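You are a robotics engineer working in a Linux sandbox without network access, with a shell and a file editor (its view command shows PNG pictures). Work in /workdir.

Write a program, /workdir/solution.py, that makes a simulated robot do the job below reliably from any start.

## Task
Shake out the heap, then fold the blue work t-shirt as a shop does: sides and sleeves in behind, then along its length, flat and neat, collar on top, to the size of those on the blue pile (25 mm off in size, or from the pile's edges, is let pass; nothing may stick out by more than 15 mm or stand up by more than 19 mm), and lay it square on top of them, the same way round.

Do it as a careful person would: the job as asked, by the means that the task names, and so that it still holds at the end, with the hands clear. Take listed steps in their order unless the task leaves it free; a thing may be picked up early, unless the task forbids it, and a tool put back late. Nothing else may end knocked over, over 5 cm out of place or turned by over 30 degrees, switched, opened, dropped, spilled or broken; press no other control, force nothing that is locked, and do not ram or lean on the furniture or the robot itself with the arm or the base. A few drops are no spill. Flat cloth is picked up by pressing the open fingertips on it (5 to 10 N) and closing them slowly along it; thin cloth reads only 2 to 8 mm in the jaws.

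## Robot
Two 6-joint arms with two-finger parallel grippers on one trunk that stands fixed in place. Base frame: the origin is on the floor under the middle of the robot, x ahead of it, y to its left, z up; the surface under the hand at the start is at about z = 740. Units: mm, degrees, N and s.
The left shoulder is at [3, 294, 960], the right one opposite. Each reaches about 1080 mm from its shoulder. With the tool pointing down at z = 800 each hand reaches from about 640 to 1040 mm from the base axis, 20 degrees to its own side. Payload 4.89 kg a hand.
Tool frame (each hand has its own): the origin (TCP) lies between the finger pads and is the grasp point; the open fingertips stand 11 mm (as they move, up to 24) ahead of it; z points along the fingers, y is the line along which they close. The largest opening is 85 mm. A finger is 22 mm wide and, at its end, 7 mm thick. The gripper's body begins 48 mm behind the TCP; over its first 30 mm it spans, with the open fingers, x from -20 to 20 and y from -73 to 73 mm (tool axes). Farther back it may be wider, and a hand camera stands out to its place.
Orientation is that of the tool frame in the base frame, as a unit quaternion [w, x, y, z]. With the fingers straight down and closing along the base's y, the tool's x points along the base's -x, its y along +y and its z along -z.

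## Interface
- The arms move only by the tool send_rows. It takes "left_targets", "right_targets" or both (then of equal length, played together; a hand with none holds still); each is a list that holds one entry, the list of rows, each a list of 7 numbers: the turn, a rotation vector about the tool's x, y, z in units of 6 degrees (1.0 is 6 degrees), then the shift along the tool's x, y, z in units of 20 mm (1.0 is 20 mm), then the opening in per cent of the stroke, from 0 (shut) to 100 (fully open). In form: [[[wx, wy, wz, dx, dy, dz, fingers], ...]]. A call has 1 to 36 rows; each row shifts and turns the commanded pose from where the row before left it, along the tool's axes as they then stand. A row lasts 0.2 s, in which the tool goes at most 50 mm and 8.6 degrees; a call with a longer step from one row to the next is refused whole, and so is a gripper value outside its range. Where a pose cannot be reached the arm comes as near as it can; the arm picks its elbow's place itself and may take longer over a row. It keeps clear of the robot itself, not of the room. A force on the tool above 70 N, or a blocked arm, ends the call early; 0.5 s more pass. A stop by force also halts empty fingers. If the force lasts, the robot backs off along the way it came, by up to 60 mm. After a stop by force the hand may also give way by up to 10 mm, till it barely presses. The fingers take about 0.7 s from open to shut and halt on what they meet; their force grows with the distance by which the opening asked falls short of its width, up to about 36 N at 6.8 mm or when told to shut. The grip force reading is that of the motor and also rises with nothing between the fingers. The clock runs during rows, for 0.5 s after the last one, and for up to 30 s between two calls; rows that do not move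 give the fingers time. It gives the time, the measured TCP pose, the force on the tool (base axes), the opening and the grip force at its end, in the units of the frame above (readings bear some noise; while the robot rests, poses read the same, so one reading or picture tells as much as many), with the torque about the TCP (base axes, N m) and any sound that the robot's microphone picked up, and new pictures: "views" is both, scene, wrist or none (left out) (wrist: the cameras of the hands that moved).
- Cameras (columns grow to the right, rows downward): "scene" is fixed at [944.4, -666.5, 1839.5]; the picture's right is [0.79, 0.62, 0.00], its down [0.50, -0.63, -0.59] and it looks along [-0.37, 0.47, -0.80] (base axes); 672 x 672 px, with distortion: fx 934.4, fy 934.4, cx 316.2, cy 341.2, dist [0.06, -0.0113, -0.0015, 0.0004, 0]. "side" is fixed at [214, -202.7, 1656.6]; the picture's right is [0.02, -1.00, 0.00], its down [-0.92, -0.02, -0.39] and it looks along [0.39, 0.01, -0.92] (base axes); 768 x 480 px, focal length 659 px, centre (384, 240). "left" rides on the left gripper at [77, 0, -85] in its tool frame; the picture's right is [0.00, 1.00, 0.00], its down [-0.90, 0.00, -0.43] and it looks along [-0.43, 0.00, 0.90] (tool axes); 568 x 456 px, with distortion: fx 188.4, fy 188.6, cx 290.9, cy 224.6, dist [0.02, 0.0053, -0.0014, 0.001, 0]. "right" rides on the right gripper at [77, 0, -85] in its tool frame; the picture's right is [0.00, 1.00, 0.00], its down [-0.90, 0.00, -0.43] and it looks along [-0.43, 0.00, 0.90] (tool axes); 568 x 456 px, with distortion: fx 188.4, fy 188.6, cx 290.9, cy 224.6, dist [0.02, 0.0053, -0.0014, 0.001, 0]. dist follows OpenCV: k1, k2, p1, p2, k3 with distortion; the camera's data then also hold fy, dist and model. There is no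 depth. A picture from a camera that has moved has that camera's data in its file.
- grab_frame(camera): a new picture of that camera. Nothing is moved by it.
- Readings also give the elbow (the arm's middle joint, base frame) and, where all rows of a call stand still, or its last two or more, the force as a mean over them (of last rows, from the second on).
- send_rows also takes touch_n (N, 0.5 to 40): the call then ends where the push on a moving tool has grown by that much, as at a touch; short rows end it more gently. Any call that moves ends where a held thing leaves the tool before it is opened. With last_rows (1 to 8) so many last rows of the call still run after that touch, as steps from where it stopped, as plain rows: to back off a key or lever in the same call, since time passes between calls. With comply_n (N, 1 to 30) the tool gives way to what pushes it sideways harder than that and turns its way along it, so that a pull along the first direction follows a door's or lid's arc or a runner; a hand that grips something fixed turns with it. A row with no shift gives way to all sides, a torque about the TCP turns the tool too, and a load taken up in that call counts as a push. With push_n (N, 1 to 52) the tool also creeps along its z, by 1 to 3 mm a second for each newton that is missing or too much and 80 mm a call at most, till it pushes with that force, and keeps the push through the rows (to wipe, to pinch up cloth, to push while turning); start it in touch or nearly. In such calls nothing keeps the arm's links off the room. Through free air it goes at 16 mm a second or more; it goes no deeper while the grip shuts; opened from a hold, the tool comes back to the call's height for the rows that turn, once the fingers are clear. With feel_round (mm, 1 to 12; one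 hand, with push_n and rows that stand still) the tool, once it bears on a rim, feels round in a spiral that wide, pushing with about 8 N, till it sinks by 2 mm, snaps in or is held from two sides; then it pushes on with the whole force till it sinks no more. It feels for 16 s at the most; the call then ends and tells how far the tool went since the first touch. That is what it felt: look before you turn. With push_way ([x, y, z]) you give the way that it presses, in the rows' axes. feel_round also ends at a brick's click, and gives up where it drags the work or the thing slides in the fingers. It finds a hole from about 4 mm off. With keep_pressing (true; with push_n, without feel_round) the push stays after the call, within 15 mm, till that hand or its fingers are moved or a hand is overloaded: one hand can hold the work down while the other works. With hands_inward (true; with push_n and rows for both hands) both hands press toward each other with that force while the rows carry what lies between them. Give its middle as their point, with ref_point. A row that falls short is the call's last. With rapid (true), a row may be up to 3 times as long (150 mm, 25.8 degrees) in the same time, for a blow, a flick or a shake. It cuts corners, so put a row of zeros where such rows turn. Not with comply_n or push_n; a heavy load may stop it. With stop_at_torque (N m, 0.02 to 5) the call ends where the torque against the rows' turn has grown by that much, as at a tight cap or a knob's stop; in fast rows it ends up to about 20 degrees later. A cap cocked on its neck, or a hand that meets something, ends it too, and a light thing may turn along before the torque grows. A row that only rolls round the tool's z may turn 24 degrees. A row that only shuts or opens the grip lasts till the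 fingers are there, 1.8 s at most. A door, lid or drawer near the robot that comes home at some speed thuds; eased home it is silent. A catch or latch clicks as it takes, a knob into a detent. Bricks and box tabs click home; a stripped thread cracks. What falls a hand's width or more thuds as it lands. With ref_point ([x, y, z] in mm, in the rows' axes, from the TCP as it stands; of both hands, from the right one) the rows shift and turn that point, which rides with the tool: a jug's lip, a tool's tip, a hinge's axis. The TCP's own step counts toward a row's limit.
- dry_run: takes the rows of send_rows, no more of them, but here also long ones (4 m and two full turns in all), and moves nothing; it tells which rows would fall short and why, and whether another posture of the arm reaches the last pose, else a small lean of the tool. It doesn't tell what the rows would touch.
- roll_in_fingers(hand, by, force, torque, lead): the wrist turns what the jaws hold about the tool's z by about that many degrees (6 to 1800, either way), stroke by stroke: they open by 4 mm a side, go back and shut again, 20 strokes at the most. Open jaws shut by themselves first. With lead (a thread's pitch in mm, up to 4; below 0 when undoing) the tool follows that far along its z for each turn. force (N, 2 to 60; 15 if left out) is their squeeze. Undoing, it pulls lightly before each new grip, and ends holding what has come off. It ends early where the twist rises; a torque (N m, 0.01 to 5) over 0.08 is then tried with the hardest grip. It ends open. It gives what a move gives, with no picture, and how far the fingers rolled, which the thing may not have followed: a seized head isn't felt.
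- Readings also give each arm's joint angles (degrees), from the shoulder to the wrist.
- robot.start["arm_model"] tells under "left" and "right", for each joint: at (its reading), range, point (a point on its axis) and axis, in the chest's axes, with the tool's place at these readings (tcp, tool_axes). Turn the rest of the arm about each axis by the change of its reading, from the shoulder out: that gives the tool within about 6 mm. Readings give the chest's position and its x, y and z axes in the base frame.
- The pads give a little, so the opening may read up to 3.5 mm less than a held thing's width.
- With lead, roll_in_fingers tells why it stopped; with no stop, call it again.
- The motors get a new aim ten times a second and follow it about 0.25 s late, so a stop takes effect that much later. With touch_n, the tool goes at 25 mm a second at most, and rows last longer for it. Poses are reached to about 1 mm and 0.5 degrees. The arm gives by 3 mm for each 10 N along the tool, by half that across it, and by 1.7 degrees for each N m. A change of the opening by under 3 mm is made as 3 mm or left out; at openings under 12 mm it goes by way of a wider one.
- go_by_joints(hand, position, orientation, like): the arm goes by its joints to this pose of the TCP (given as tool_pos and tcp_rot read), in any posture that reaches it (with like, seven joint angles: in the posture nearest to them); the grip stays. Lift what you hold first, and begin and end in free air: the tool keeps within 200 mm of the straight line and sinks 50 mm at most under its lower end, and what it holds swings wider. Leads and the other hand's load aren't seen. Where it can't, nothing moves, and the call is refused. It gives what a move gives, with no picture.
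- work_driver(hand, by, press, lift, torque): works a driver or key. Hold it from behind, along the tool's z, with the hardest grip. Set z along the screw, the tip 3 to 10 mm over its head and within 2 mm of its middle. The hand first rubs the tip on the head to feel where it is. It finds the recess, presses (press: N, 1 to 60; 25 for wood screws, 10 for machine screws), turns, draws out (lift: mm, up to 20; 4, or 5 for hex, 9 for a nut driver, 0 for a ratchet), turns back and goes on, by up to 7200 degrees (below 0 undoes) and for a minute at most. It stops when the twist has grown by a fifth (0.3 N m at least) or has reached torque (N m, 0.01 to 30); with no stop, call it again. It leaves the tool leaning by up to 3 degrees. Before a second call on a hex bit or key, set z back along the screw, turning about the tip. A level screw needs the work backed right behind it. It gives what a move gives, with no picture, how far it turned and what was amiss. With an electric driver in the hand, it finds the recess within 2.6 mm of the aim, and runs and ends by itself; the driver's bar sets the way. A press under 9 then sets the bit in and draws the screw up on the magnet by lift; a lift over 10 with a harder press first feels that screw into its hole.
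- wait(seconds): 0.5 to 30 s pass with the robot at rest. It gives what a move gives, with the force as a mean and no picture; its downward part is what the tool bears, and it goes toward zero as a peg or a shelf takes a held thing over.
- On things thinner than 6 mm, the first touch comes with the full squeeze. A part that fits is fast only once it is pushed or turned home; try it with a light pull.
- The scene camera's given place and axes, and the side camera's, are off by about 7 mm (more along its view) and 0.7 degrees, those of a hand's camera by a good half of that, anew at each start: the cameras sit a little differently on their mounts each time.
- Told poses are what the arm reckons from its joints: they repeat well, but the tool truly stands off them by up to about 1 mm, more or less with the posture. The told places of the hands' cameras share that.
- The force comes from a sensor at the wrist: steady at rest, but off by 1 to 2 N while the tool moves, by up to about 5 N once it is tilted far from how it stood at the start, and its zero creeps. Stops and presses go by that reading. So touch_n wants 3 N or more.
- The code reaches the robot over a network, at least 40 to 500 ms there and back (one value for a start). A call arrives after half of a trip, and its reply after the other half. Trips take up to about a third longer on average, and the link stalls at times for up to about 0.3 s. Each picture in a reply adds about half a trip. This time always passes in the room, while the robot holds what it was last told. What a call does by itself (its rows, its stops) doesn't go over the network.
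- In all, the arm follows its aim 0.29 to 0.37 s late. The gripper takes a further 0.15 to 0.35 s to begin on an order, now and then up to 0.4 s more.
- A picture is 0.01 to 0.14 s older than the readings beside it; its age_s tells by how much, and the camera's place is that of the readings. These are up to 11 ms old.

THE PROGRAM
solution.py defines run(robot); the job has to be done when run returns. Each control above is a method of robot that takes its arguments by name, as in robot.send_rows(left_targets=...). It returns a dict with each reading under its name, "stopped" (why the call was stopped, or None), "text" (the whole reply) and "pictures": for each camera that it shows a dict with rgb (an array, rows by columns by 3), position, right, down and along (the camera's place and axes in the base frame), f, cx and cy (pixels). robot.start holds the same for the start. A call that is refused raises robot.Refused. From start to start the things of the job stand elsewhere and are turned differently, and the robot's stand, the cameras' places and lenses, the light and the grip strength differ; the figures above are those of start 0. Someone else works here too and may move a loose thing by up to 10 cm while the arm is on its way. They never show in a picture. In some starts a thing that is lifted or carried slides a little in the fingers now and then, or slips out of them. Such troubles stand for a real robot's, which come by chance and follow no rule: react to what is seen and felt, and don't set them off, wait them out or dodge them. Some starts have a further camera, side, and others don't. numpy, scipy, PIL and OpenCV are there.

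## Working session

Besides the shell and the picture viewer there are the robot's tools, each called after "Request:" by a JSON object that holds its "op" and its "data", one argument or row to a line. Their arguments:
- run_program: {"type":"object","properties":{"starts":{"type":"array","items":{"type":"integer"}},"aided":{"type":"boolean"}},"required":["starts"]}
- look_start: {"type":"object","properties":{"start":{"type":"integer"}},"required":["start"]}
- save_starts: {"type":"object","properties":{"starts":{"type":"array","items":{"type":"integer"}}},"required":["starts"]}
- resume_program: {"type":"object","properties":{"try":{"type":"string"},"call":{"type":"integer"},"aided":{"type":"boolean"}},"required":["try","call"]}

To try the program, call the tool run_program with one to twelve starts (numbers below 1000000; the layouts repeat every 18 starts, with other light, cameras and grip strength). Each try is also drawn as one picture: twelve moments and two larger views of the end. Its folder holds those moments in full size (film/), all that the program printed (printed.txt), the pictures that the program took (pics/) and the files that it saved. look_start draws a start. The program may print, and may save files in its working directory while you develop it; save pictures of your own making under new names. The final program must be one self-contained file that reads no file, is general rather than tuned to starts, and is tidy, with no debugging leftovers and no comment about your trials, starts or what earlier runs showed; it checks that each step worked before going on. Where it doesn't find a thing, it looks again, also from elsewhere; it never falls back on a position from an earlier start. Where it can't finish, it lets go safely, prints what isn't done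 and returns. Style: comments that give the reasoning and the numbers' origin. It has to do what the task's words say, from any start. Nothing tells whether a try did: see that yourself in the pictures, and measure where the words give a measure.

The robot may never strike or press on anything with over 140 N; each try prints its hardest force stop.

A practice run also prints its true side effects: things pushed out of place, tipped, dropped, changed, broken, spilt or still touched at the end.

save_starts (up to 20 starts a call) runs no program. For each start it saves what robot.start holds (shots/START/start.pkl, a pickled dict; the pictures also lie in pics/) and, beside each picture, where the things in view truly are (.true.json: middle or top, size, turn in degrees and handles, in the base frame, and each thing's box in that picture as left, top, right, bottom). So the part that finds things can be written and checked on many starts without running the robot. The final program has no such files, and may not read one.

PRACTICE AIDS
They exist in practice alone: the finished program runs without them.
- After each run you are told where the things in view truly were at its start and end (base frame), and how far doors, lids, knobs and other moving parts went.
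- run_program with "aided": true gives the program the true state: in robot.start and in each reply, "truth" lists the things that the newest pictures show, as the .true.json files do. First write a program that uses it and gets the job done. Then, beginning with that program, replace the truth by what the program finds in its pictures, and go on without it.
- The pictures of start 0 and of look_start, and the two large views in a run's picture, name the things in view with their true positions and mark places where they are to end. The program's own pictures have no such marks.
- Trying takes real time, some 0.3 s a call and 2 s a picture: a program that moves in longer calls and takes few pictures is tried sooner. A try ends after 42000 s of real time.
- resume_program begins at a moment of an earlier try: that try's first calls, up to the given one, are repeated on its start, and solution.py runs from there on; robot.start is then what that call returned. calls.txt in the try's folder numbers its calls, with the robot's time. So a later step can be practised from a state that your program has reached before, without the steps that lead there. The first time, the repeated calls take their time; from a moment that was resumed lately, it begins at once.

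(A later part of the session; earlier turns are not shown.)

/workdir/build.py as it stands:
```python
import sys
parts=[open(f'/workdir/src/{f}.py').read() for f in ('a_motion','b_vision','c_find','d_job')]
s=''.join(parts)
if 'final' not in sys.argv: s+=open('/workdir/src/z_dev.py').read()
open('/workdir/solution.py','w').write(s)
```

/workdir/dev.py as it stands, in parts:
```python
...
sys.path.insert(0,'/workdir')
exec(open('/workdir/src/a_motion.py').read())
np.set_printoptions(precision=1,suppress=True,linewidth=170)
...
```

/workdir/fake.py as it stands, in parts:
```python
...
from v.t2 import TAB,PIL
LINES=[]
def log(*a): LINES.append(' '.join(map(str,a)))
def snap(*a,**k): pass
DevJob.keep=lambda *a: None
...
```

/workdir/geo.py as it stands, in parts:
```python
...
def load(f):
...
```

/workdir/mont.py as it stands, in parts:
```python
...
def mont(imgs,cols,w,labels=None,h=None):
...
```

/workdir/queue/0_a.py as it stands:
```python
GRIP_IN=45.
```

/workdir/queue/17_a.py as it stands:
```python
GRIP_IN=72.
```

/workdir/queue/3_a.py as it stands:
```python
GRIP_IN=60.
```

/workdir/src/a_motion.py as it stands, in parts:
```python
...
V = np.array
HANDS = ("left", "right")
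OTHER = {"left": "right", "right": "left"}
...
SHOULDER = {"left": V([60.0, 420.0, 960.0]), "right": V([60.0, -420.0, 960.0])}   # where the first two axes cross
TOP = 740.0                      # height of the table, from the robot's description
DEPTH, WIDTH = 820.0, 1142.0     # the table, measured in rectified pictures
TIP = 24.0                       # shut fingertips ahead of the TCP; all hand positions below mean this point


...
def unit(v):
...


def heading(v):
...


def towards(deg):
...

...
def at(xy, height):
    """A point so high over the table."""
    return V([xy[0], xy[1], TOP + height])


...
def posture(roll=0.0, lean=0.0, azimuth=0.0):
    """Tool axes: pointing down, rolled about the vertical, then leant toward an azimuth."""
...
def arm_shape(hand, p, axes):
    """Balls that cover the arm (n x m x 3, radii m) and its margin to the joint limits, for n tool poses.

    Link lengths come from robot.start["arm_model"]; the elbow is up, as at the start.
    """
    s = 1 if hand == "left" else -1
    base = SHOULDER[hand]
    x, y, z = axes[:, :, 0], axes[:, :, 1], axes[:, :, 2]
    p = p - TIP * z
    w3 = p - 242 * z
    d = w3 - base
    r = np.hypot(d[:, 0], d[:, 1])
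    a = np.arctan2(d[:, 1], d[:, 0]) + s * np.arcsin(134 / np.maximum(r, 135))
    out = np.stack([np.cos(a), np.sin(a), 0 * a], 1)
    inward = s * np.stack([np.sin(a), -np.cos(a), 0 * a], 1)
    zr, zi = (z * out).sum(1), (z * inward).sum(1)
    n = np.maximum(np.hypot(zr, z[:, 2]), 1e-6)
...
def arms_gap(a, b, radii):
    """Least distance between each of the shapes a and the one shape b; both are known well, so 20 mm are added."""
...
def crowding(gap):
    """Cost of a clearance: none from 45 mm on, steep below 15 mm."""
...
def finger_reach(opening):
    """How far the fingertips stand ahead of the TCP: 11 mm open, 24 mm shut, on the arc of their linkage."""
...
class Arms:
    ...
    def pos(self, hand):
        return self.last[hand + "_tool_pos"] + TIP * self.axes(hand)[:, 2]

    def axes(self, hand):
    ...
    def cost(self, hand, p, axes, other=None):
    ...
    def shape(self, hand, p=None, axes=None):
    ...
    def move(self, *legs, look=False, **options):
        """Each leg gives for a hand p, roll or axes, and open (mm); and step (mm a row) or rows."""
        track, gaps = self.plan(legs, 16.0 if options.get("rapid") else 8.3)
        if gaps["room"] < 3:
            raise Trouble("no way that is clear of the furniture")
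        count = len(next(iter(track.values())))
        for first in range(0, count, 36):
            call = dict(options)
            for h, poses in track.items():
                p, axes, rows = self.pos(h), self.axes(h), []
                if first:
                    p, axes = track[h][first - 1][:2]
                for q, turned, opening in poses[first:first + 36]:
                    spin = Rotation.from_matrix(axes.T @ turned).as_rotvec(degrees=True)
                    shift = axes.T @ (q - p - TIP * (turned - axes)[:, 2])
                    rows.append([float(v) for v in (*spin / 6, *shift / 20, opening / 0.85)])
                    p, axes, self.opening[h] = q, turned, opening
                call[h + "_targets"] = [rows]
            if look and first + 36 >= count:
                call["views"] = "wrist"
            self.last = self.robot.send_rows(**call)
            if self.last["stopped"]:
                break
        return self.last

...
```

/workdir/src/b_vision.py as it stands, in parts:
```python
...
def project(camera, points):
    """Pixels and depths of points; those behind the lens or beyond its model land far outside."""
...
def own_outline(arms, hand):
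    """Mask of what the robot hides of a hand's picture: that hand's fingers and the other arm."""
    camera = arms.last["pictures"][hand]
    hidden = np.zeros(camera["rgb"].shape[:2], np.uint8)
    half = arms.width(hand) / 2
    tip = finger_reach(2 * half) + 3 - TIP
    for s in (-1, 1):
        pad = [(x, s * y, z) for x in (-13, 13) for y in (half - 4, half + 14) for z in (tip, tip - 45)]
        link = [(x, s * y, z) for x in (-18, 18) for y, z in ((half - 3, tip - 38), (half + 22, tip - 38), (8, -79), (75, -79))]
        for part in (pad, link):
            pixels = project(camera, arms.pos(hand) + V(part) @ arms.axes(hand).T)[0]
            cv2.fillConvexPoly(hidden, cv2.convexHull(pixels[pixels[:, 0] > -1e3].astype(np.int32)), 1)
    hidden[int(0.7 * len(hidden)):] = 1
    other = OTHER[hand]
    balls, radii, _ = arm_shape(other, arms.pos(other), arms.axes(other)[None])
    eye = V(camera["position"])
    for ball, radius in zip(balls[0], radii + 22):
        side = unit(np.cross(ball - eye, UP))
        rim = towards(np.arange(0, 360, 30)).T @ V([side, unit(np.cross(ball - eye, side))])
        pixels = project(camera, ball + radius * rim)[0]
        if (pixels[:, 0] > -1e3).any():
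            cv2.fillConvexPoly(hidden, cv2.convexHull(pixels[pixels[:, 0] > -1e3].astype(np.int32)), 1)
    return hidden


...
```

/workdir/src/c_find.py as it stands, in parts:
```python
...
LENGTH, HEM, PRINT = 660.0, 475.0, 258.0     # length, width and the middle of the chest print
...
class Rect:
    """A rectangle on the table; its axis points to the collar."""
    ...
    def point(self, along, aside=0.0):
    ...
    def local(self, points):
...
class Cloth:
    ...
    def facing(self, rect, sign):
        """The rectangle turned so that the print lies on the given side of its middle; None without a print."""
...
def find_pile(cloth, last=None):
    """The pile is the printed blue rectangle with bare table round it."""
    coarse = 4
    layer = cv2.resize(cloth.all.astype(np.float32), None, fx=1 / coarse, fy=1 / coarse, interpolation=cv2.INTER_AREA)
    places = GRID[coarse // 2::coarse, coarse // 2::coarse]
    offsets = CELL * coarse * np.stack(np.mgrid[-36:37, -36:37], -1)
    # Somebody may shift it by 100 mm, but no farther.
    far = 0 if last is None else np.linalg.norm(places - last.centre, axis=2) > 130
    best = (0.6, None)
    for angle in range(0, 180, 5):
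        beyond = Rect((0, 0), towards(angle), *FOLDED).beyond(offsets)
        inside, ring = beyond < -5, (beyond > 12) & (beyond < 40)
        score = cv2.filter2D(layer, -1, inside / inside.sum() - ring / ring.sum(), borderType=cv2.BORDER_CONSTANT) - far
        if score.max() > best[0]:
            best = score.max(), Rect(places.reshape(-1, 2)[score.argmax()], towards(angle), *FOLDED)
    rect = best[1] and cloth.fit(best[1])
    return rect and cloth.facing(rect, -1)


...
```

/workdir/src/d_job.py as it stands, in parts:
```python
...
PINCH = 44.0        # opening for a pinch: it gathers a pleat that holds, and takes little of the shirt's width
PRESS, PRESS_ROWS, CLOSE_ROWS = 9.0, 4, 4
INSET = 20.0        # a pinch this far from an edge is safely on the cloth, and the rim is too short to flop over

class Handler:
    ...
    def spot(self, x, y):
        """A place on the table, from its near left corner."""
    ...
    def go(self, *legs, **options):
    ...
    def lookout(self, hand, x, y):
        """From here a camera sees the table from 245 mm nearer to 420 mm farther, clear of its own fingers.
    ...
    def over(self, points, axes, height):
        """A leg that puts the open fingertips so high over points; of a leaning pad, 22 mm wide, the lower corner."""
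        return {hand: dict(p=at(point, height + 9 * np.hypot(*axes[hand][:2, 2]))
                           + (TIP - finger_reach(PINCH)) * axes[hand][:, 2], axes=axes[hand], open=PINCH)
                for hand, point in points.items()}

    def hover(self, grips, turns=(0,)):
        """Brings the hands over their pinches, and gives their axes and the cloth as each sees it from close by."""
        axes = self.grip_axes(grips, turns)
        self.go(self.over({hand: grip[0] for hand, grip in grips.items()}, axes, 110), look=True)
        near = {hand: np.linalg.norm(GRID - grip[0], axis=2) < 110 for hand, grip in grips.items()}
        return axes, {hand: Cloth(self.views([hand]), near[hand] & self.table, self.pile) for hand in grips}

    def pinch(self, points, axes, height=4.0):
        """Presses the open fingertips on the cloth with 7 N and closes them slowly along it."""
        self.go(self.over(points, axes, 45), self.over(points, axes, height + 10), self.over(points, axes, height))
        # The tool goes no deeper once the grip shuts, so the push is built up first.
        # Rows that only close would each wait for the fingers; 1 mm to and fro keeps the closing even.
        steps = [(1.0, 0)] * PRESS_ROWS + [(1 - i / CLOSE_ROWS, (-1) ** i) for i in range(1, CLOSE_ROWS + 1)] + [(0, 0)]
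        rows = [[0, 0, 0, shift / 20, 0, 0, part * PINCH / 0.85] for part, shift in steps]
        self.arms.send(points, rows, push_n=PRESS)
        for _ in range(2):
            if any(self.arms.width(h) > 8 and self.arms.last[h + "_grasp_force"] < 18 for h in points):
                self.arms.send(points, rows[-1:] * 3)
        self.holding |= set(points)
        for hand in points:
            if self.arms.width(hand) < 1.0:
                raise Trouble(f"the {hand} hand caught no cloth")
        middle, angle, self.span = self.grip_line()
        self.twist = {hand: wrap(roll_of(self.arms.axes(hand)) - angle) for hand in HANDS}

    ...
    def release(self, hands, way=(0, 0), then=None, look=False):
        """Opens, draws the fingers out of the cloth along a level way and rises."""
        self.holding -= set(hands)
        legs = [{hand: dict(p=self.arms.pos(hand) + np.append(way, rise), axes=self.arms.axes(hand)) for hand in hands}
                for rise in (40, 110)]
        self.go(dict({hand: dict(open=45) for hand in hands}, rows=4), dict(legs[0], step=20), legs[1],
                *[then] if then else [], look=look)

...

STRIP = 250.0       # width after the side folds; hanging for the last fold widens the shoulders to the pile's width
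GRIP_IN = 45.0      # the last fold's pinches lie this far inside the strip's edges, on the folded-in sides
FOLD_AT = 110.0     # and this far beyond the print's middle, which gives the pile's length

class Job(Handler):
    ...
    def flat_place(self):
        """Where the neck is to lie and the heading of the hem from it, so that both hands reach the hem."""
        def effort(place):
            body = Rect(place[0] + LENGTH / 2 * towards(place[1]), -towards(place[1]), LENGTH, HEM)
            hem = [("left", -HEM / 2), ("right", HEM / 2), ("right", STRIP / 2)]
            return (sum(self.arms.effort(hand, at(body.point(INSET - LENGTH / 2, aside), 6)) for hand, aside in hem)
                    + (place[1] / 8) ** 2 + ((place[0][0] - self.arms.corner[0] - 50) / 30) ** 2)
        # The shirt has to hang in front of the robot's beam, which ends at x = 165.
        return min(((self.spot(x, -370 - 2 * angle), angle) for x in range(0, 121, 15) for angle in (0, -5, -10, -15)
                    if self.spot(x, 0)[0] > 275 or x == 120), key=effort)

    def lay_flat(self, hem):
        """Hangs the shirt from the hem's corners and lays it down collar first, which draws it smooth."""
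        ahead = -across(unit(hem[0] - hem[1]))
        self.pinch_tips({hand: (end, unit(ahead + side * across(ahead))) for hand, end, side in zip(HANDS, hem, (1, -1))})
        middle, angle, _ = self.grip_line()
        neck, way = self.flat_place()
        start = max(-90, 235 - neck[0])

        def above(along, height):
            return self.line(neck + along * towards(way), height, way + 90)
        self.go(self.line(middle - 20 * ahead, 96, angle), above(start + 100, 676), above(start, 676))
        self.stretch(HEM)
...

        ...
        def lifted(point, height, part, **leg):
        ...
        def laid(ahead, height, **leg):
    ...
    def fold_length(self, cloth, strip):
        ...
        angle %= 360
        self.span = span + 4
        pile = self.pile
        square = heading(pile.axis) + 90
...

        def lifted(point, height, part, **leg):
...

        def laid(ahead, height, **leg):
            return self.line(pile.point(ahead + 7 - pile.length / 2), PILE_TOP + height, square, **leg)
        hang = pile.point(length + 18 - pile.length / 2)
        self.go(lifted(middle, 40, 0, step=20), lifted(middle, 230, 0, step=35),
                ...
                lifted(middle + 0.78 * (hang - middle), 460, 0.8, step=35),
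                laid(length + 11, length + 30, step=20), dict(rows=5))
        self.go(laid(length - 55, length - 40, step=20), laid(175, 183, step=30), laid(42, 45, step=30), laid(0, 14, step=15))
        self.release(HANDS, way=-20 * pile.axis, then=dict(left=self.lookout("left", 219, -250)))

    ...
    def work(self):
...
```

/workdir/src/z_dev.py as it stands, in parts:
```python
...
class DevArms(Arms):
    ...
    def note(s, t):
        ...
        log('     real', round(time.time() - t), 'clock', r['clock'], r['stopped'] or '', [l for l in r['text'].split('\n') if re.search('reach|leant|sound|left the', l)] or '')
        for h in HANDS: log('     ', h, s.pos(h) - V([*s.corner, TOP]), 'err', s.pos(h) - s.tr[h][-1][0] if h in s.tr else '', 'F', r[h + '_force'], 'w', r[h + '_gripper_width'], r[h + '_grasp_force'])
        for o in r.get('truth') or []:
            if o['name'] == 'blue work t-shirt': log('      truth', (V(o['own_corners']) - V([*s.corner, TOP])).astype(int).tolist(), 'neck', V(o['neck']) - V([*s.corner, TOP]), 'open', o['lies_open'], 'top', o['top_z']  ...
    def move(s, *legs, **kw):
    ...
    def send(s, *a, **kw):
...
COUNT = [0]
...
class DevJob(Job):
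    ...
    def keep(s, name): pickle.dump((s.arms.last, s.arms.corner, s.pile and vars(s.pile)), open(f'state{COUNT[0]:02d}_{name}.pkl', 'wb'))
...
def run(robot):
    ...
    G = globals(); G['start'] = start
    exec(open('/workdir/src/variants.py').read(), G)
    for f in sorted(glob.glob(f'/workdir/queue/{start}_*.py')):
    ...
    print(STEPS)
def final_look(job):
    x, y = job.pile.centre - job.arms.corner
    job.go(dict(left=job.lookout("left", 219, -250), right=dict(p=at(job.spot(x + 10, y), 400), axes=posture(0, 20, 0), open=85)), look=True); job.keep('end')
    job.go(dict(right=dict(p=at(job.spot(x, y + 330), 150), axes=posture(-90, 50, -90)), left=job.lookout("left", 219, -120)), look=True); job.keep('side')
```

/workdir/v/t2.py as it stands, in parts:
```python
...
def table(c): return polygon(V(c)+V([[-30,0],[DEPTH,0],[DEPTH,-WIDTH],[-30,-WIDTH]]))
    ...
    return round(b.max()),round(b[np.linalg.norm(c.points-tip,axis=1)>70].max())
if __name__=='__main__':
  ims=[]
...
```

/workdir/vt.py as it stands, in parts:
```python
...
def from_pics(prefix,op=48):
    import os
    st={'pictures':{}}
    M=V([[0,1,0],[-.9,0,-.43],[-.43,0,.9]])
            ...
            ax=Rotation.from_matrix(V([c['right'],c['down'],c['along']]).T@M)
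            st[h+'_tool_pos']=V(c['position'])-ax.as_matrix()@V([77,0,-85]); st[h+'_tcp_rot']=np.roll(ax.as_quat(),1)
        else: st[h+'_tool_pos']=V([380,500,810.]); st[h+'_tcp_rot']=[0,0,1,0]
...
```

View /workdir/v/e.png

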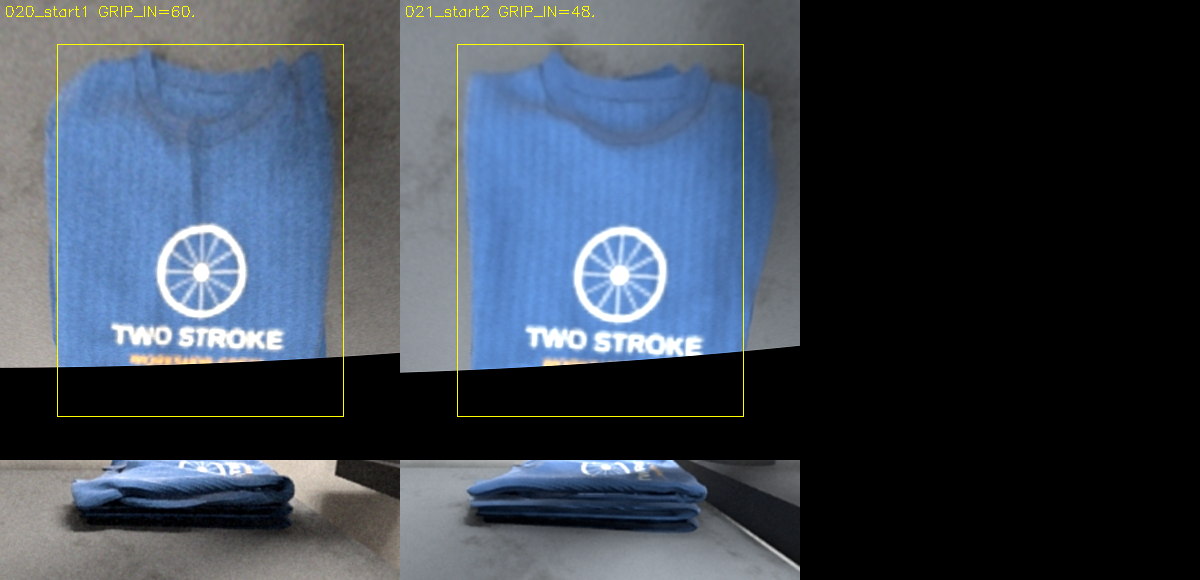

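```bash
cd /workdir && python - <<'E'
s=open('src/z_dev.py').read()
s=s[:s.index("def final_look(job):")]+'''def final_look(job):
    x, y = job.pile.centre - job.arms.corner
    COUNT[0] += 1
    job.go(dict(left=job.lookout("left", 150, -110), right=dict(p=at(job.spot(x - 20, y), 420), axes=posture(0, 8, 0), open=85)), look=True); job.keep('end')
    for n, az in (('side', -90), ('diag', -55)):
        pose = dict(p=at(job.pile.centre - (290 if az == -90 else 330) * towards(az), 135), axes=posture(az, 78, az), open=85)
        job.go(dict(right=job.lookout("right", 219, -900)), dict(left=dict(pose, p=pose['p'] + (0, 0, 120))), dict(left=pose), look=True); job.keep(n)
        job.go(dict(left=dict(pose, p=pose['p'] + (0, 0, 120))))
'''
open('src/z_dev.py','w').write(s)
s=open('src/c_find.py').read()
s=s.replace("""    return rect and cloth.facing(rect, -1)
""","""    rect = rect and cloth.facing(rect, -1)
    # The outline is that of both shirts, and the lower one lies turned by 3 degrees to the right.
    return rect and Rect(rect.centre, towards(heading(rect.axis) + 1.4), rect.length, rect.width)
""")
open('src/c_find.py','w').write(s)
E
python build.py; python fake.py 25 2 1 3 0 | grep fold_len
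cat > queue/2_b.py <<'E'
GRIP_IN=52.
def experiment(job):
    job.work(); final_look(job)
    job.go(dict(left=job.lookout("left", 219, -250)))
    P=job.pile
    for along in (110,0,-120):
        pts=dict(left=P.point(along,105),right=P.point(along,-115))
        job.go({h:dict(p=at(p,130),roll=0,open=60) for h,p in pts.items()},{h:dict(p=at(p,56),roll=0) for h,p in pts.items()})
        job.arms.send(HANDS,[[0,0,0,0,0,0,60/.85]]*7,push_n=12)
        job.go({h:dict(p=at(p,130),roll=0) for h,p in pts.items()},dict(rows=2),look=True)
E
rm queue/0_a.py queue/3_a.py queue/17_a.py
```

```text
    fold_length   -- rows 23 {'room': 72, 'limits': -19, 'arms': 305} lean {'left': 78, 'right': 10}
    fold_length   -- rows 3 {'room': 117, 'limits': -19, 'arms': 362} lean {'left': 78}
    fold_length   -- rows 11 {'room': 50, 'limits': -107, 'arms': 221} lean {'left': 78, 'right': 10}
    fold_length   -- rows 3 {'room': 90, 'limits': -86, 'arms': 221} lean {'left': 78}
    fold_length   -- rows 23 {'room': 63, 'limits': -21, 'arms': 439} lean {'left': 78, 'right': 10}
    fold_length   -- rows 3 {'room': 117, 'limits': -21, 'arms': 439} lean {'left': 78}
    fold_length   -- rows 11 {'room': 51, 'limits': -47, 'arms': 312} lean {'left': 78, 'right': 10}
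    fold_length   -- rows 3 {'room': 91, 'limits': -29, 'arms': 312} lean {'left': 78}
    fold_length   -- rows 22 {'room': 77, 'limits': -12, 'arms': 422} lean {'left': 78, 'right': 10}
    fold_length   -- rows 3 {'room': 117, 'limits': -12, 'arms': 432} lean {'left': 78}
    fold_length   -- rows 11 {'room': 50, 'limits': -48, 'arms': 228} lean {'left': 78, 'right': 10}
    fold_length   -- rows 3 {'room': 90, 'limits': -31, 'arms': 228} lean {'left': 78}
    fold_length   -- rows 23 {'room': 63, 'limits': 12, 'arms': 336} lean {'left': 78, 'right': 12}
    fold_length   -- rows 3 {'room': 90, 'limits': 12, 'arms': 336} lean {'left': 78}
    fold_length   -- rows 10 {'room': 50, 'limits': -9, 'arms': 132} lean {'left': 78, 'right': 10}
    fold_length   -- rows 3 {'room': 90, 'limits': 5, 'arms': 132} lean {'left': 78}
```

```bash
cd /workdir && python - <<'E'
s=open('src/z_dev.py').read()
s=s[:s.index("    for n, az in (('side'")]+'''    for n, azs in (('side', range(-100, -79, 5)), ('diag', [*range(-150, -124, 5), *range(-55, -34, 5)])):
        park = dict(left=job.lookout("left", 150, -110), right=job.lookout("right", 219, -900))
        ways = [(h, dict(p=at(job.pile.centre - (290 if n == 'side' else 330) * towards(az), 135), axes=posture(az, lean, az), open=85)) for h in HANDS for az in azs for lean in (78, 66)]
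        h, pose = min(ways, key=lambda w: job.arms.cost(w[0], w[1]['p'], w[1]['axes'][None], job.arms.shape(OTHER[w[0]], park[OTHER[w[0]]]['p'], park[OTHER[w[0]]]['axes']))[0] - w[1]['axes'][2, 2] * 5)
        job.go({OTHER[h]: park[OTHER[h]]}, {h: dict(pose, p=pose['p'] + (0, 0, 120))}, {h: pose}, look=True); job.arms.last['hand'] = h; job.keep(n)
        job.go({h: dict(pose, p=pose['p'] + (0, 0, 120))})
'''
open('src/z_dev.py','w').write(s)
E
python build.py; python fake.py 25 2 1 3 0 | grep fold_len;  python fake.py v 2 | grep "rows" | tail -5
```

```text
    fold_length   -- rows 18 {'room': 97, 'limits': 13, 'arms': 205} lean {'left': 10, 'right': 66}
    fold_length   -- rows 3 {'room': 145, 'limits': 13, 'arms': 205} lean {'right': 66}
    fold_length   -- rows 14 {'room': 66, 'limits': 43, 'arms': 334} lean {'left': 12, 'right': 33}
    fold_length   -- rows 20 {'room': 72, 'limits': 40, 'arms': 305} lean {'left': 66, 'right': 10}
    fold_length   -- rows 3 {'room': 145, 'limits': 40, 'arms': 316} lean {'left': 66}
    fold_length   -- rows 13 {'room': 72, 'limits': 29, 'arms': 322} lean {'left': 78, 'right': 10}
    fold_length   -- rows 3 {'room': 117, 'limits': 31, 'arms': 446} lean {'left': 78}
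```

Request:
{"op": "resume_program", "data": {
  "try": "019_start2",
  "call": 34,
  "aided": true
}}

```text
start 2: the program ran to its end; ended at 188 s after 22 calls; force stops 0; side effects: none; picture: runs/022_start2/film.png
truly, at the start (base frame, mm): blue work t-shirt middle [492.0, 78.0, 780.0], its own corners (two of the hem, then the upper outer ends) [[373.0, 85.0, 742.0], [503.0, 97.0, 742.0], [391.0, -29.0, 741.0], [418.0, 146.0, 741.0]], the middle of its top edge [625.0, 54.0, 745.0], 13% lying open; folded blue work t-shirt middle [409.0, -303.0, 769.0], turned -94.0 degrees; folded blue work t-shirt middle [414.0, -316.0, 749.0], turned -96.0 degrees
truly, at the end (base frame, mm): blue work t-shirt middle [386.0, -319.0, 792.0], its own corners (two of the hem, then the upper outer ends) [[516.0, -272.0, 785.0], [503.0, -397.0, 783.0], [481.0, -352.0, 785.0], [486.0, -344.0, 804.0]], the middle of its top edge [548.0, -328.0, 781.0], 28% lying open; folded blue work t-shirt middle [409.0, -303.0, 769.0], turned -94.0 degrees; folded blue work t-shirt middle [414.0, -316.0, 749.0], turned -96.0 degrees
'](job) if 'experiment' in G else job.work()
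    ~~~~~~~~~~~~~~~^^^^^
  File "<string>", line 10, in experiment
  File "solution.py", line 585, in go
    raise Trouble(stopped)
<run_path>.Trouble: stopped in row 3 (left hand): the held thing left the tool; the commanded pose is now the measured one

['fold_len']
```

```bash
cd /workdir && cat > v/end.py <<'E'
# usage: end.py runs [starts]  -> v/e.png (top view in the pile's true frame + two silhouettes with height lines at 20 and 38 over the pile)
import sys,os; sys.path.insert(0,'/workdir')
from vt import *
from v.t2 import PIL
def norm(im): im=im.astype(np.float32); return np.clip(im*150/np.percentile(im,80),0,255).astype(np.uint8)[...,::-1].copy()
def ortho(cam,c,yaw,h,s=1.0,L=215,W=200):
    ax=towards(yaw); u,w=np.mgrid[L:-L:-1/s,W:-W:-1/s]
    P=np.dstack([c[0]+u*ax[0]-w*ax[1],c[1]+u*ax[1]+w*ax[0],np.full(u.shape,TOP+h)])
    return cv2.remap(cam['rgb'],project(cam,P)[0].astype(np.float32),None,cv2.INTER_CUBIC)
def elev(cam,c,W=260):
    d=unit(V(c[:2])-V(cam['position'][:2])); z,w=np.mgrid[110:-15:-1.,W:-W:-2*W/400]
    P=np.dstack([c[0]-w*d[1],c[1]+w*d[0],TOP+z]); im=norm(cv2.remap(cam['rgb'],project(cam,P)[0].astype(np.float32),None,cv2.INTER_CUBIC))
    for h in (39,59,77): im[110-h,::6]=(0,255,255)
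    cv2.putText(im,f"az {heading(d):.0f} eye {cam['position'][2]-779:.0f}",(4,120),0,.4,(0,255,255)); return im
if __name__=='__main__':
  ims=[];lab=[]
  for d in sorted(sum([glob.glob(f'/workdir/runs/{r}_start*') for r in sys.argv[1].split(',')],[]),key=lambda d:(d.split('/')[-1][:3],int(d.split('start')[1]))):
    st=int(d.split('start')[1])
    if sys.argv[2:] and str(st) not in sys.argv[2:]: continue
    for f in sorted(glob.glob(d+'/state*_end.pkl')):
      last,corner,pile=pickle.load(open(f,'rb')); p=PIL[st%18]
      im=norm(ortho(last['pictures']['right'],p,p[2]+90,58))
      cv2.rectangle(im,(200-143,215-186),(200+143,215+186),(0,255,255),1)
      col=[im]
      for n in ('side','diag'):
        g=f.replace('_end','_'+n)
        if os.path.exists(g): r=pickle.load(open(g,'rb'))[0]; col.append(elev(r['pictures'][r.get('hand','right')],p))
      ims.append(np.vstack(col)); lab.append(d.split('/')[-1]+' '+(open(d+'/variant.py').readline().strip()[:30] if os.path.exists(d+'/variant.py') else ''))
      for o in last.get('truth') or []:
        if o['name']=='blue work t-shirt':
            R_=Rect(p[:2],towards(p[2]+90),1,1); L=lambda q: np.round(np.append(R_.local(V(q[:2])),q[2]-779)).astype(int).tolist()
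            print(d.split('/')[-1],'top',o['top_z']-779,'mid',L(o['centre']),'neck',L(o['neck']),'corners',[L(q) for q in o['corners']],'own',[L(q) for q in o['own_corners']])
  cv2.imwrite('/workdir/v/e.png',mont(ims,min(len(ims),3 if len(ims)<7 else 4),400,lab))
E
python v/end.py 022; grep "truth" runs/022_start2/log.txt | awk '{print $NF}' | tr '\n' ' '
```

```text
022_start2 top 42.0 mid [-22, -18, 14] neck [139, -14, 3] corners [[143, 123, 19], [-176, 118, 29], [-181, -137, 18], [136, -160, -9]] own [[103, 39, 8], [101, -87, 10], [75, -43, 6], [80, -35, 28]]
25.0 25.0 25.0 31.0 31.0 31.0 450.0 81.0 81.0 81.0 81.0 81.0 81.0 81.0 81.0 80.0 79.0 79.0 79.0 79.0 79.0 
```

View /workdir/v/e.png

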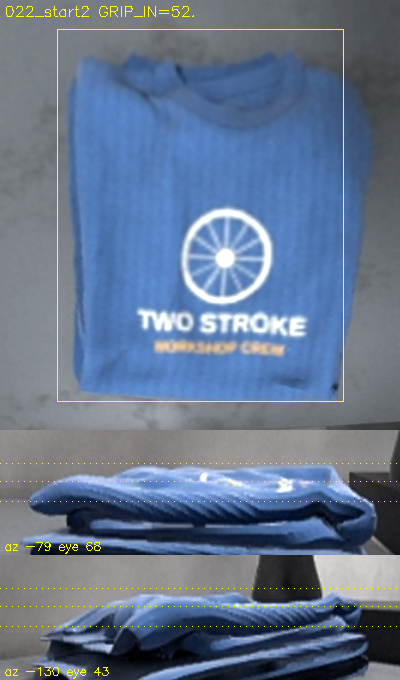

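```bash
cd /workdir && python - <<'E'
s=open('src/a_motion.py').read()
s=s.replace("""TIP = 24.0                       # shut fingertips ahead of the TCP; all hand positions below mean this point
""","""HOLD = 14.0                      # pinched cloth sits this far ahead of the TCP; hand positions mean this point
TIP = 10.0                       # and the shut fingertips stand this much farther
""")
s=s.replace('''    """A point so high over the table."""
    return V([xy[0], xy[1], TOP + height])''','''    """The place of a hand whose fingertips, if it is upright, are so high over the table."""
    return V([xy[0], xy[1], TOP + TIP + height])''')
s=s.replace("p = p - TIP * z","p = p - HOLD * z").replace('+ TIP * self.axes(hand)[:, 2]','+ HOLD * self.axes(hand)[:, 2]').replace("q - p - TIP * (turned - axes)","q - p - HOLD * (turned - axes)")
open('src/a_motion.py','w').write(s)
s=open('src/b_vision.py').read()
s=s.replace("tip = finger_reach(2 * half) + 3 - TIP","tip = finger_reach(2 * half) + 3").replace("(8, -79), (75, -79)","(8, -55), (75, -55)").replace("project(camera, arms.pos(hand) + V(part) @ arms.axes(hand).T)","project(camera, arms.last[hand + \"_tool_pos\"] + V(part) @ arms.axes(hand).T)")
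open('src/b_vision.py','w').write(s)
s=open('src/d_job.py').read()
s=s.replace("""dict(p=at(point, height + 9 * np.hypot(*axes[hand][:2, 2]))
                           + (TIP - finger_reach(PINCH)) * axes[hand][:, 2], axes=axes[hand], open=PINCH)""","""dict(p=at(point, height - TIP + 9 * np.hypot(*axes[hand][:2, 2]))
                           + (HOLD - finger_reach(PINCH)) * axes[hand][:, 2], axes=axes[hand], open=PINCH)""")
s=s.replace("""        self.go(self.over({hand: grip[0] for hand, grip in grips.items()}, axes, 110), look=True)
""","""        # A little short of its point, each hand is farther from the other arm and from the end of its reach.
        short = {hand: grip[0] + 35 * unit(SHOULDER[hand][:2] - grip[0]) for hand, grip in grips.items()}
        self.go(self.over(short, axes, 85), look=True)
""")
s=s.replace("self.go(self.over(points, axes, 45), self.over(points, axes, height + 10), self.over(points, axes, height))","self.go(self.over(points, axes, 50), self.over(points, axes, height + 10), self.over(points, axes, height))")
old=s[s.index("        def effort(place):"):s.index("    def lay_flat")]
new='''        def effort(place):
            body = Rect(place[0] + LENGTH / 2 * towards(place[1]), -towards(place[1]), LENGTH, HEM)
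            hem = [("left", -HEM / 2), ("right", HEM / 2), ("right", STRIP / 2)]
            total = sum(self.arms.effort(hand, at(body.point(INSET - LENGTH / 2, aside), 6)) for hand, aside in hem)
            # For the side folds the left hand has to get under the right arm.
            (near, radii, _), (far, _, _) = [arm_shape(hand, at(body.point(side * 300, STRIP / 2), 60), posture(place[1])[None])
                                             for hand, side in zip(HANDS, (1, -1))]
            usual = np.linalg.norm(place[0] - self.spot(50, -370 - 2 * place[1]))
            return total + crowding(arms_gap(near, far[0], radii))[0] + (place[1] / 8) ** 2 + (usual / 30) ** 2
        # The shirt has to hang in front of the robot's beam, which ends at x = 165.
        return min(((self.spot(x, y - 2 * angle), angle) for x in range(0, 121, 15) for y in (-370, -340)
                    for angle in range(0, -21, -5) if self.spot(x, 0)[0] > 275 or x == 120), key=effort)

'''
s=s.replace(old,new)
s=s.replace("GRIP_IN = 45.0 ","GRIP_IN = 50.0 ").replace("FOLD_AT = 110.0 ","FOLD_AT = 120.0 ")
s=s.replace('''        legs = [{hand: dict(p=self.arms.pos(hand) + np.append(way, rise), axes=self.arms.axes(hand)) for hand in hands}
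                for rise in (40, 110)]
        self.go(dict({hand: dict(open=45) for hand in hands}, rows=4), dict(legs[0], step=20), legs[1],
''','''        legs = [{hand: dict(p=self.arms.pos(hand) + np.append(way, rise), axes=self.arms.axes(hand), open=opening)
                 for hand in hands} for rise, opening in ((40, LOOSE), (110, 45))]
        # Opened wide at once, the inner finger would push a ridge into the cloth.
        self.go(dict({hand: dict(open=LOOSE) for hand in hands}, rows=4), dict(legs[0], step=20), legs[1],
''').replace("INSET = 20.0 ","LOOSE = 26.0\nINSET = 20.0 ")
s=s.replace('''        self.go(laid(length - 55, length - 40, step=20), laid(175, 183, step=30), laid(42, 45, step=30), laid(0, 14, step=15))
''','''        last = laid(0, END_H, step=15)
        if END_LEAN:
            for hand in HANDS:
                last[hand]["axes"] = posture(last[hand]["roll"], END_LEAN, heading(pile.axis))
        self.go(laid(length - 55 + DRAG, length - 40, step=20), laid(175 + DRAG, 183, step=30), laid(42 + DRAG, 45, step=30), last)
''').replace("laid(length + 11, length + 30, step=20)","laid(length + 11 + DRAG, length + 30, step=20)").replace("self.span = span + 4\n","self.span = span + TAUT\n").replace("STRIP = 250.0 ","END_H, END_LEAN, DRAG, TAUT = 14, 0, 0, 4\nSTRIP = 250.0 ")
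open('src/d_job.py','w').write(s)
s=open('src/z_dev.py').read()
s=s.replace("s.pos(h) - V([*s.corner, TOP]), 'err'","s.pos(h) - V([*s.corner, TOP + TIP]), 'err'")
s=s.replace("330) * towards(az), 135), axes","330) * towards(az), 135 if lean > 70 else 112), axes")
open('src/z_dev.py','w').write(s)
E
grep -n "TIP" src/*.py | cut -c1-170; python build.py; python fake.py 20 | cut -c1-150
```

```text
src/a_motion.py:14:TIP = 10.0                       # and the shut fingertips stand this much farther
src/a_motion.py:40:    return V([xy[0], xy[1], TOP + TIP + height])
src/d_job.py:80:        return {hand: dict(p=at(point, height - TIP + 9 * np.hypot(*axes[hand][:2, 2]))
src/z_dev.py:23:        for h in HANDS: log('     ', h, s.pos(h) - V([*s.corner, TOP + TIP]), 'err', s.pos(h) - s.tr[h][-1][0] if h in s.tr else '', 'F', r[h + '_force'],
0 clock 162.2 flat [  30. -350.] -10
    lay_flat   -- rows 15 {'room': 19, 'limits': 144, 'arms': 284} lean {'left': 24, 'right': 7}
    lay_flat      NEAR left rack row 14 ball 10 19 [ 343.5  -55.3 1133.3]
    lay_flat      NEAR left rack row 0 ball 10 22 [ 359.1  -60.1 1114.9]
    fold_length   -- rows 40 {'room': 72, 'limits': -12, 'arms': 41} lean {'left': 84, 'right': 12}
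    fold_length   -- rows 25 {'room': 86, 'limits': 13, 'arms': 47} lean {'left': 79, 'right': 12}
1 clock 166.2 flat [   0. -350.] -10
    shake_and_lay      NEAR right right row 2 ball 13 21 [  103.2 -1071.2  1574.1]
    shake_and_lay      NEAR right right row 2 ball 13 21 [  103.2 -1071.2  1574.1]
2 clock 164.6 flat [  90. -360.] -5
3 clock 166.2 flat [   0. -350.] -10
4 clock 166.4 flat [  30. -350.] -10
    lay_flat      NEAR left rack row 12 ball 13 21 [ 309.6  -41.7 1305.1]
5 clock 163.0 flat [  45. -350.] -10
    lay_flat      NEAR left rack row 14 ball 10 21 [ 342.1  -56.5 1133.9]
    lay_flat      NEAR left rack row 0 ball 10 23 [ 357.8  -61.1 1115.6]
    fold_length   -- rows 40 {'room': 68, 'limits': -18, 'arms': 43} lean {'left': 84, 'right': 12}
    fold_length   -- rows 25 {'room': 81, 'limits': 7, 'arms': 49} lean {'left': 79, 'right': 12}
6 clock 166.0 flat [   0. -350.] -10
    spread   -- rows 4 {'room': 75, 'limits': 14, 'arms': 381} lean {'right': 6}
    shake_and_lay      NEAR right right row 2 ball 13 21 [  102.5 -1070.5  1574.2]
    shake_and_lay      NEAR right right row 2 ball 13 21 [  102.5 -1070.5  1574.2]
    fold_length   -- rows 18 {'room': 88, 'limits': 15, 'arms': 217} lean {'left': 10, 'right': 66}
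    fold_length   -- rows 3 {'room': 128, 'limits': 15, 'arms': 217} lean {'right': 66}
7 clock 163.6 flat [  45. -350.] -10
    lay_flat      NEAR left rack row 14 ball 10 22 [ 341.4  -57.1 1133.6]
    lay_flat      NEAR left rack row 0 ball 10 24 [ 357.2  -61.7 1115.2]
    fold_length   -- rows 42 {'room': 38, 'limits': -216, 'arms': 62} lean {'left': 84, 'right': 12}
    fold_length   -- rows 25 {'room': 41, 'limits': -188, 'arms': 43} lean {'left': 82, 'right': 12}
8 clock 166.2 flat [   0. -350.] -10
9 clock 167.2 flat [  30. -350.] -10
    lay_flat      NEAR left rack row 12 ball 13 21 [ 309.8  -41.6 1305.1]
    lay_flat   -- rows 8 {'room': 63, 'limits': 11, 'arms': 356} lean {'left': 12, 'right': 0}
10 clock 165.8 flat [   0. -350.] -10
11 clock 170.6 flat [  60. -350.] -10
    fold_length   -- rows 27 {'room': 37, 'limits': 15, 'arms': 26} lean {'left': 58, 'right': 72}
    fold_length   -- rows 29 {'room': 37, 'limits': 17, 'arms': 37} lean {'left': 12, 'right': 72}
12 clock 168.8 flat [  60. -340.] -15
    lay_flat      NEAR left rack row 14 ball 10 24 [ 363.8  -61.6 1134.8]
    lay_flat      NEAR left rack row 1 ball 9 20 [ 336.9  -53.9 1122.3]
    fold_length   -- rows 40 {'room': 82, 'limits': -26, 'arms': 44} lean {'left': 84, 'right': 12}
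    fold_length   -- rows 26 {'room': 18, 'limits': -5, 'arms': 41} lean {'left': 82, 'right': 84}
    fold_length   -- rows 24 {'room': 18, 'limits': 29, 'arms': 3} lean {'left': 24, 'right': 84}
13 clock 166.2 flat [  15. -350.] -10
    lay_flat   -- rows 8 {'room': 38, 'limits': 19, 'arms': 389} lean {'left': 12, 'right': 0}
14 clock 162.2 flat [  60. -360.] -5
15 clock 167.6 flat [  30. -350.] -10
16 clock 169.6 flat [  60. -360.] -5
    fold_length   -- rows 26 {'room': 18, 'limits': 25, 'arms': 45} lean {'left': 67, 'right': 72}
    fold_length      NEAR right right row 25 ball 19 18 [ -177.3 -1078.5   886.7]
    fold_length   -- rows 27 {'room': 16, 'limits': 28, 'arms': 11} lean {'left': 12, 'right': 72}
    fold_length      NEAR right right row 6 ball 19 16 [ -197.3 -1079.5   926.7]
    fold_length   -- rows 15 {'room': 19, 'limits': 49, 'arms': 284} lean {'left': 12, 'right': 66}
    fold_length      NEAR right right row 0 ball 19 19 [ -176.9 -1076.8  1037.2]
17 clock 161.2 flat [   0. -350.] -10
    shake_and_lay      NEAR right right row 2 ball 13 20 [  103.7 -1071.7  1573.9]
    shake_and_lay      NEAR right right row 2 ball 13 20 [  103.7 -1071.7  1573.9]
    fold_length   -- rows 17 {'room': 88, 'limits': 9, 'arms': 185} lean {'left': 10, 'right': 66}
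    fold_length   -- rows 3 {'room': 128, 'limits': 9, 'arms': 185} lean {'right': 66}
    fold_length   -- rows 9 {'room': 88, 'limits': 9, 'arms': 106} lean {'left': 10, 'right': 66}
```

```bash
cd /workdir && python - <<'E'
s=open('src/d_job.py').read()
old=s[s.index("        hang = pile.point(length + 18"):s.index("        last = laid(0, END_H")]
new='''        hang = pile.point(length - 13 - pile.length / 2)
        self.go(lifted(middle, 40, 0, step=20), lifted(middle, 230, 0, step=35),
                lifted(middle + 0.15 * (hang - middle), 420, 0.28, step=35),
                lifted(middle + 0.78 * (hang - middle), 430, 0.8, step=35),
                laid(length - 20 + DRAG, length + 2, step=20), dict(rows=3))
'''
s=s.replace(old,new)
open('src/d_job.py','w').write(s)
E
python build.py; python fake.py 20 0 5 7 12 11 16| grep "fold_len\|clock" | cut -c1-150
echo "END_LEAN=36" > queue/1_a.py; echo "END_H=8" > queue/3_a.py; echo "TAUT=12" > queue/4_a.py;  echo "END_LEAN=36;GRIP_IN=44." > queue/17_a.py; cp queue/1_a.py src/variants.py; python - <<'E'
import re
s=open('/workdir/fake.py').read()
if 'variants' not in s: s=s.replace("LINES=[]\n","LINES=[]\nexec(os.environ.get('VAR',''))\n",1); open('/workdir/fake.py','w').write(s)
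E
echo > src/variants.py; VAR="END_LEAN=36" python fake.py 20 1 17 | grep fold_len
```

```text
0 clock 161.4 flat [  30. -350.] -10
5 clock 162.2 flat [  45. -350.] -10
7 clock 162.6 flat [  45. -350.] -10
    fold_length   -- rows 39 {'room': 47, 'limits': -158, 'arms': 62} lean {'left': 84, 'right': 12}
    fold_length   -- rows 23 {'room': 50, 'limits': -133, 'arms': 43} lean {'left': 80, 'right': 12}
12 clock 167.8 flat [  60. -340.] -15
    fold_length   -- rows 37 {'room': 86, 'limits': 17, 'arms': 44} lean {'left': 84, 'right': 12}
    fold_length   -- rows 24 {'room': 18, 'limits': 24, 'arms': 41} lean {'left': 80, 'right': 84}
    fold_length   -- rows 24 {'room': 18, 'limits': 29, 'arms': 3} lean {'left': 24, 'right': 84}
11 clock 169.8 flat [  60. -350.] -10
    fold_length   -- rows 25 {'room': 37, 'limits': 15, 'arms': 26} lean {'left': 56, 'right': 72}
    fold_length   -- rows 29 {'room': 37, 'limits': 17, 'arms': 37} lean {'left': 12, 'right': 72}
16 clock 168.8 flat [  60. -360.] -5
    fold_length   -- rows 24 {'room': 18, 'limits': 25, 'arms': 45} lean {'left': 56, 'right': 72}
    fold_length      NEAR right right row 23 ball 19 18 [ -177.3 -1078.5   886.7]
    fold_length   -- rows 27 {'room': 16, 'limits': 28, 'arms': 11} lean {'left': 12, 'right': 72}
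    fold_length      NEAR right right row 6 ball 19 16 [ -197.3 -1079.5   926.7]
    fold_length   -- rows 15 {'room': 19, 'limits': 49, 'arms': 284} lean {'left': 12, 'right': 66}
    fold_length      NEAR right right row 0 ball 19 19 [ -176.9 -1076.8  1037.2]
    fold_length   -- rows 23 {'room': 36, 'limits': -7, 'arms': 30} lean {'left': 44, 'right': 36}
    fold_length   -- rows 24 {'room': 42, 'limits': -15, 'arms': 30} lean {'left': 36, 'right': 36}
    fold_length   -- rows 23 {'room': 45, 'limits': 12, 'arms': 29} lean {'left': 44, 'right': 36}
    fold_length   -- rows 24 {'room': 85, 'limits': 6, 'arms': 29} lean {'left': 36, 'right': 36}
    fold_length   -- rows 17 {'room': 88, 'limits': 9, 'arms': 185} lean {'left': 10, 'right': 66}
    fold_length   -- rows 3 {'room': 128, 'limits': 9, 'arms': 185} lean {'right': 66}
    fold_length   -- rows 9 {'room': 88, 'limits': 9, 'arms': 106} lean {'left': 10, 'right': 66}
```

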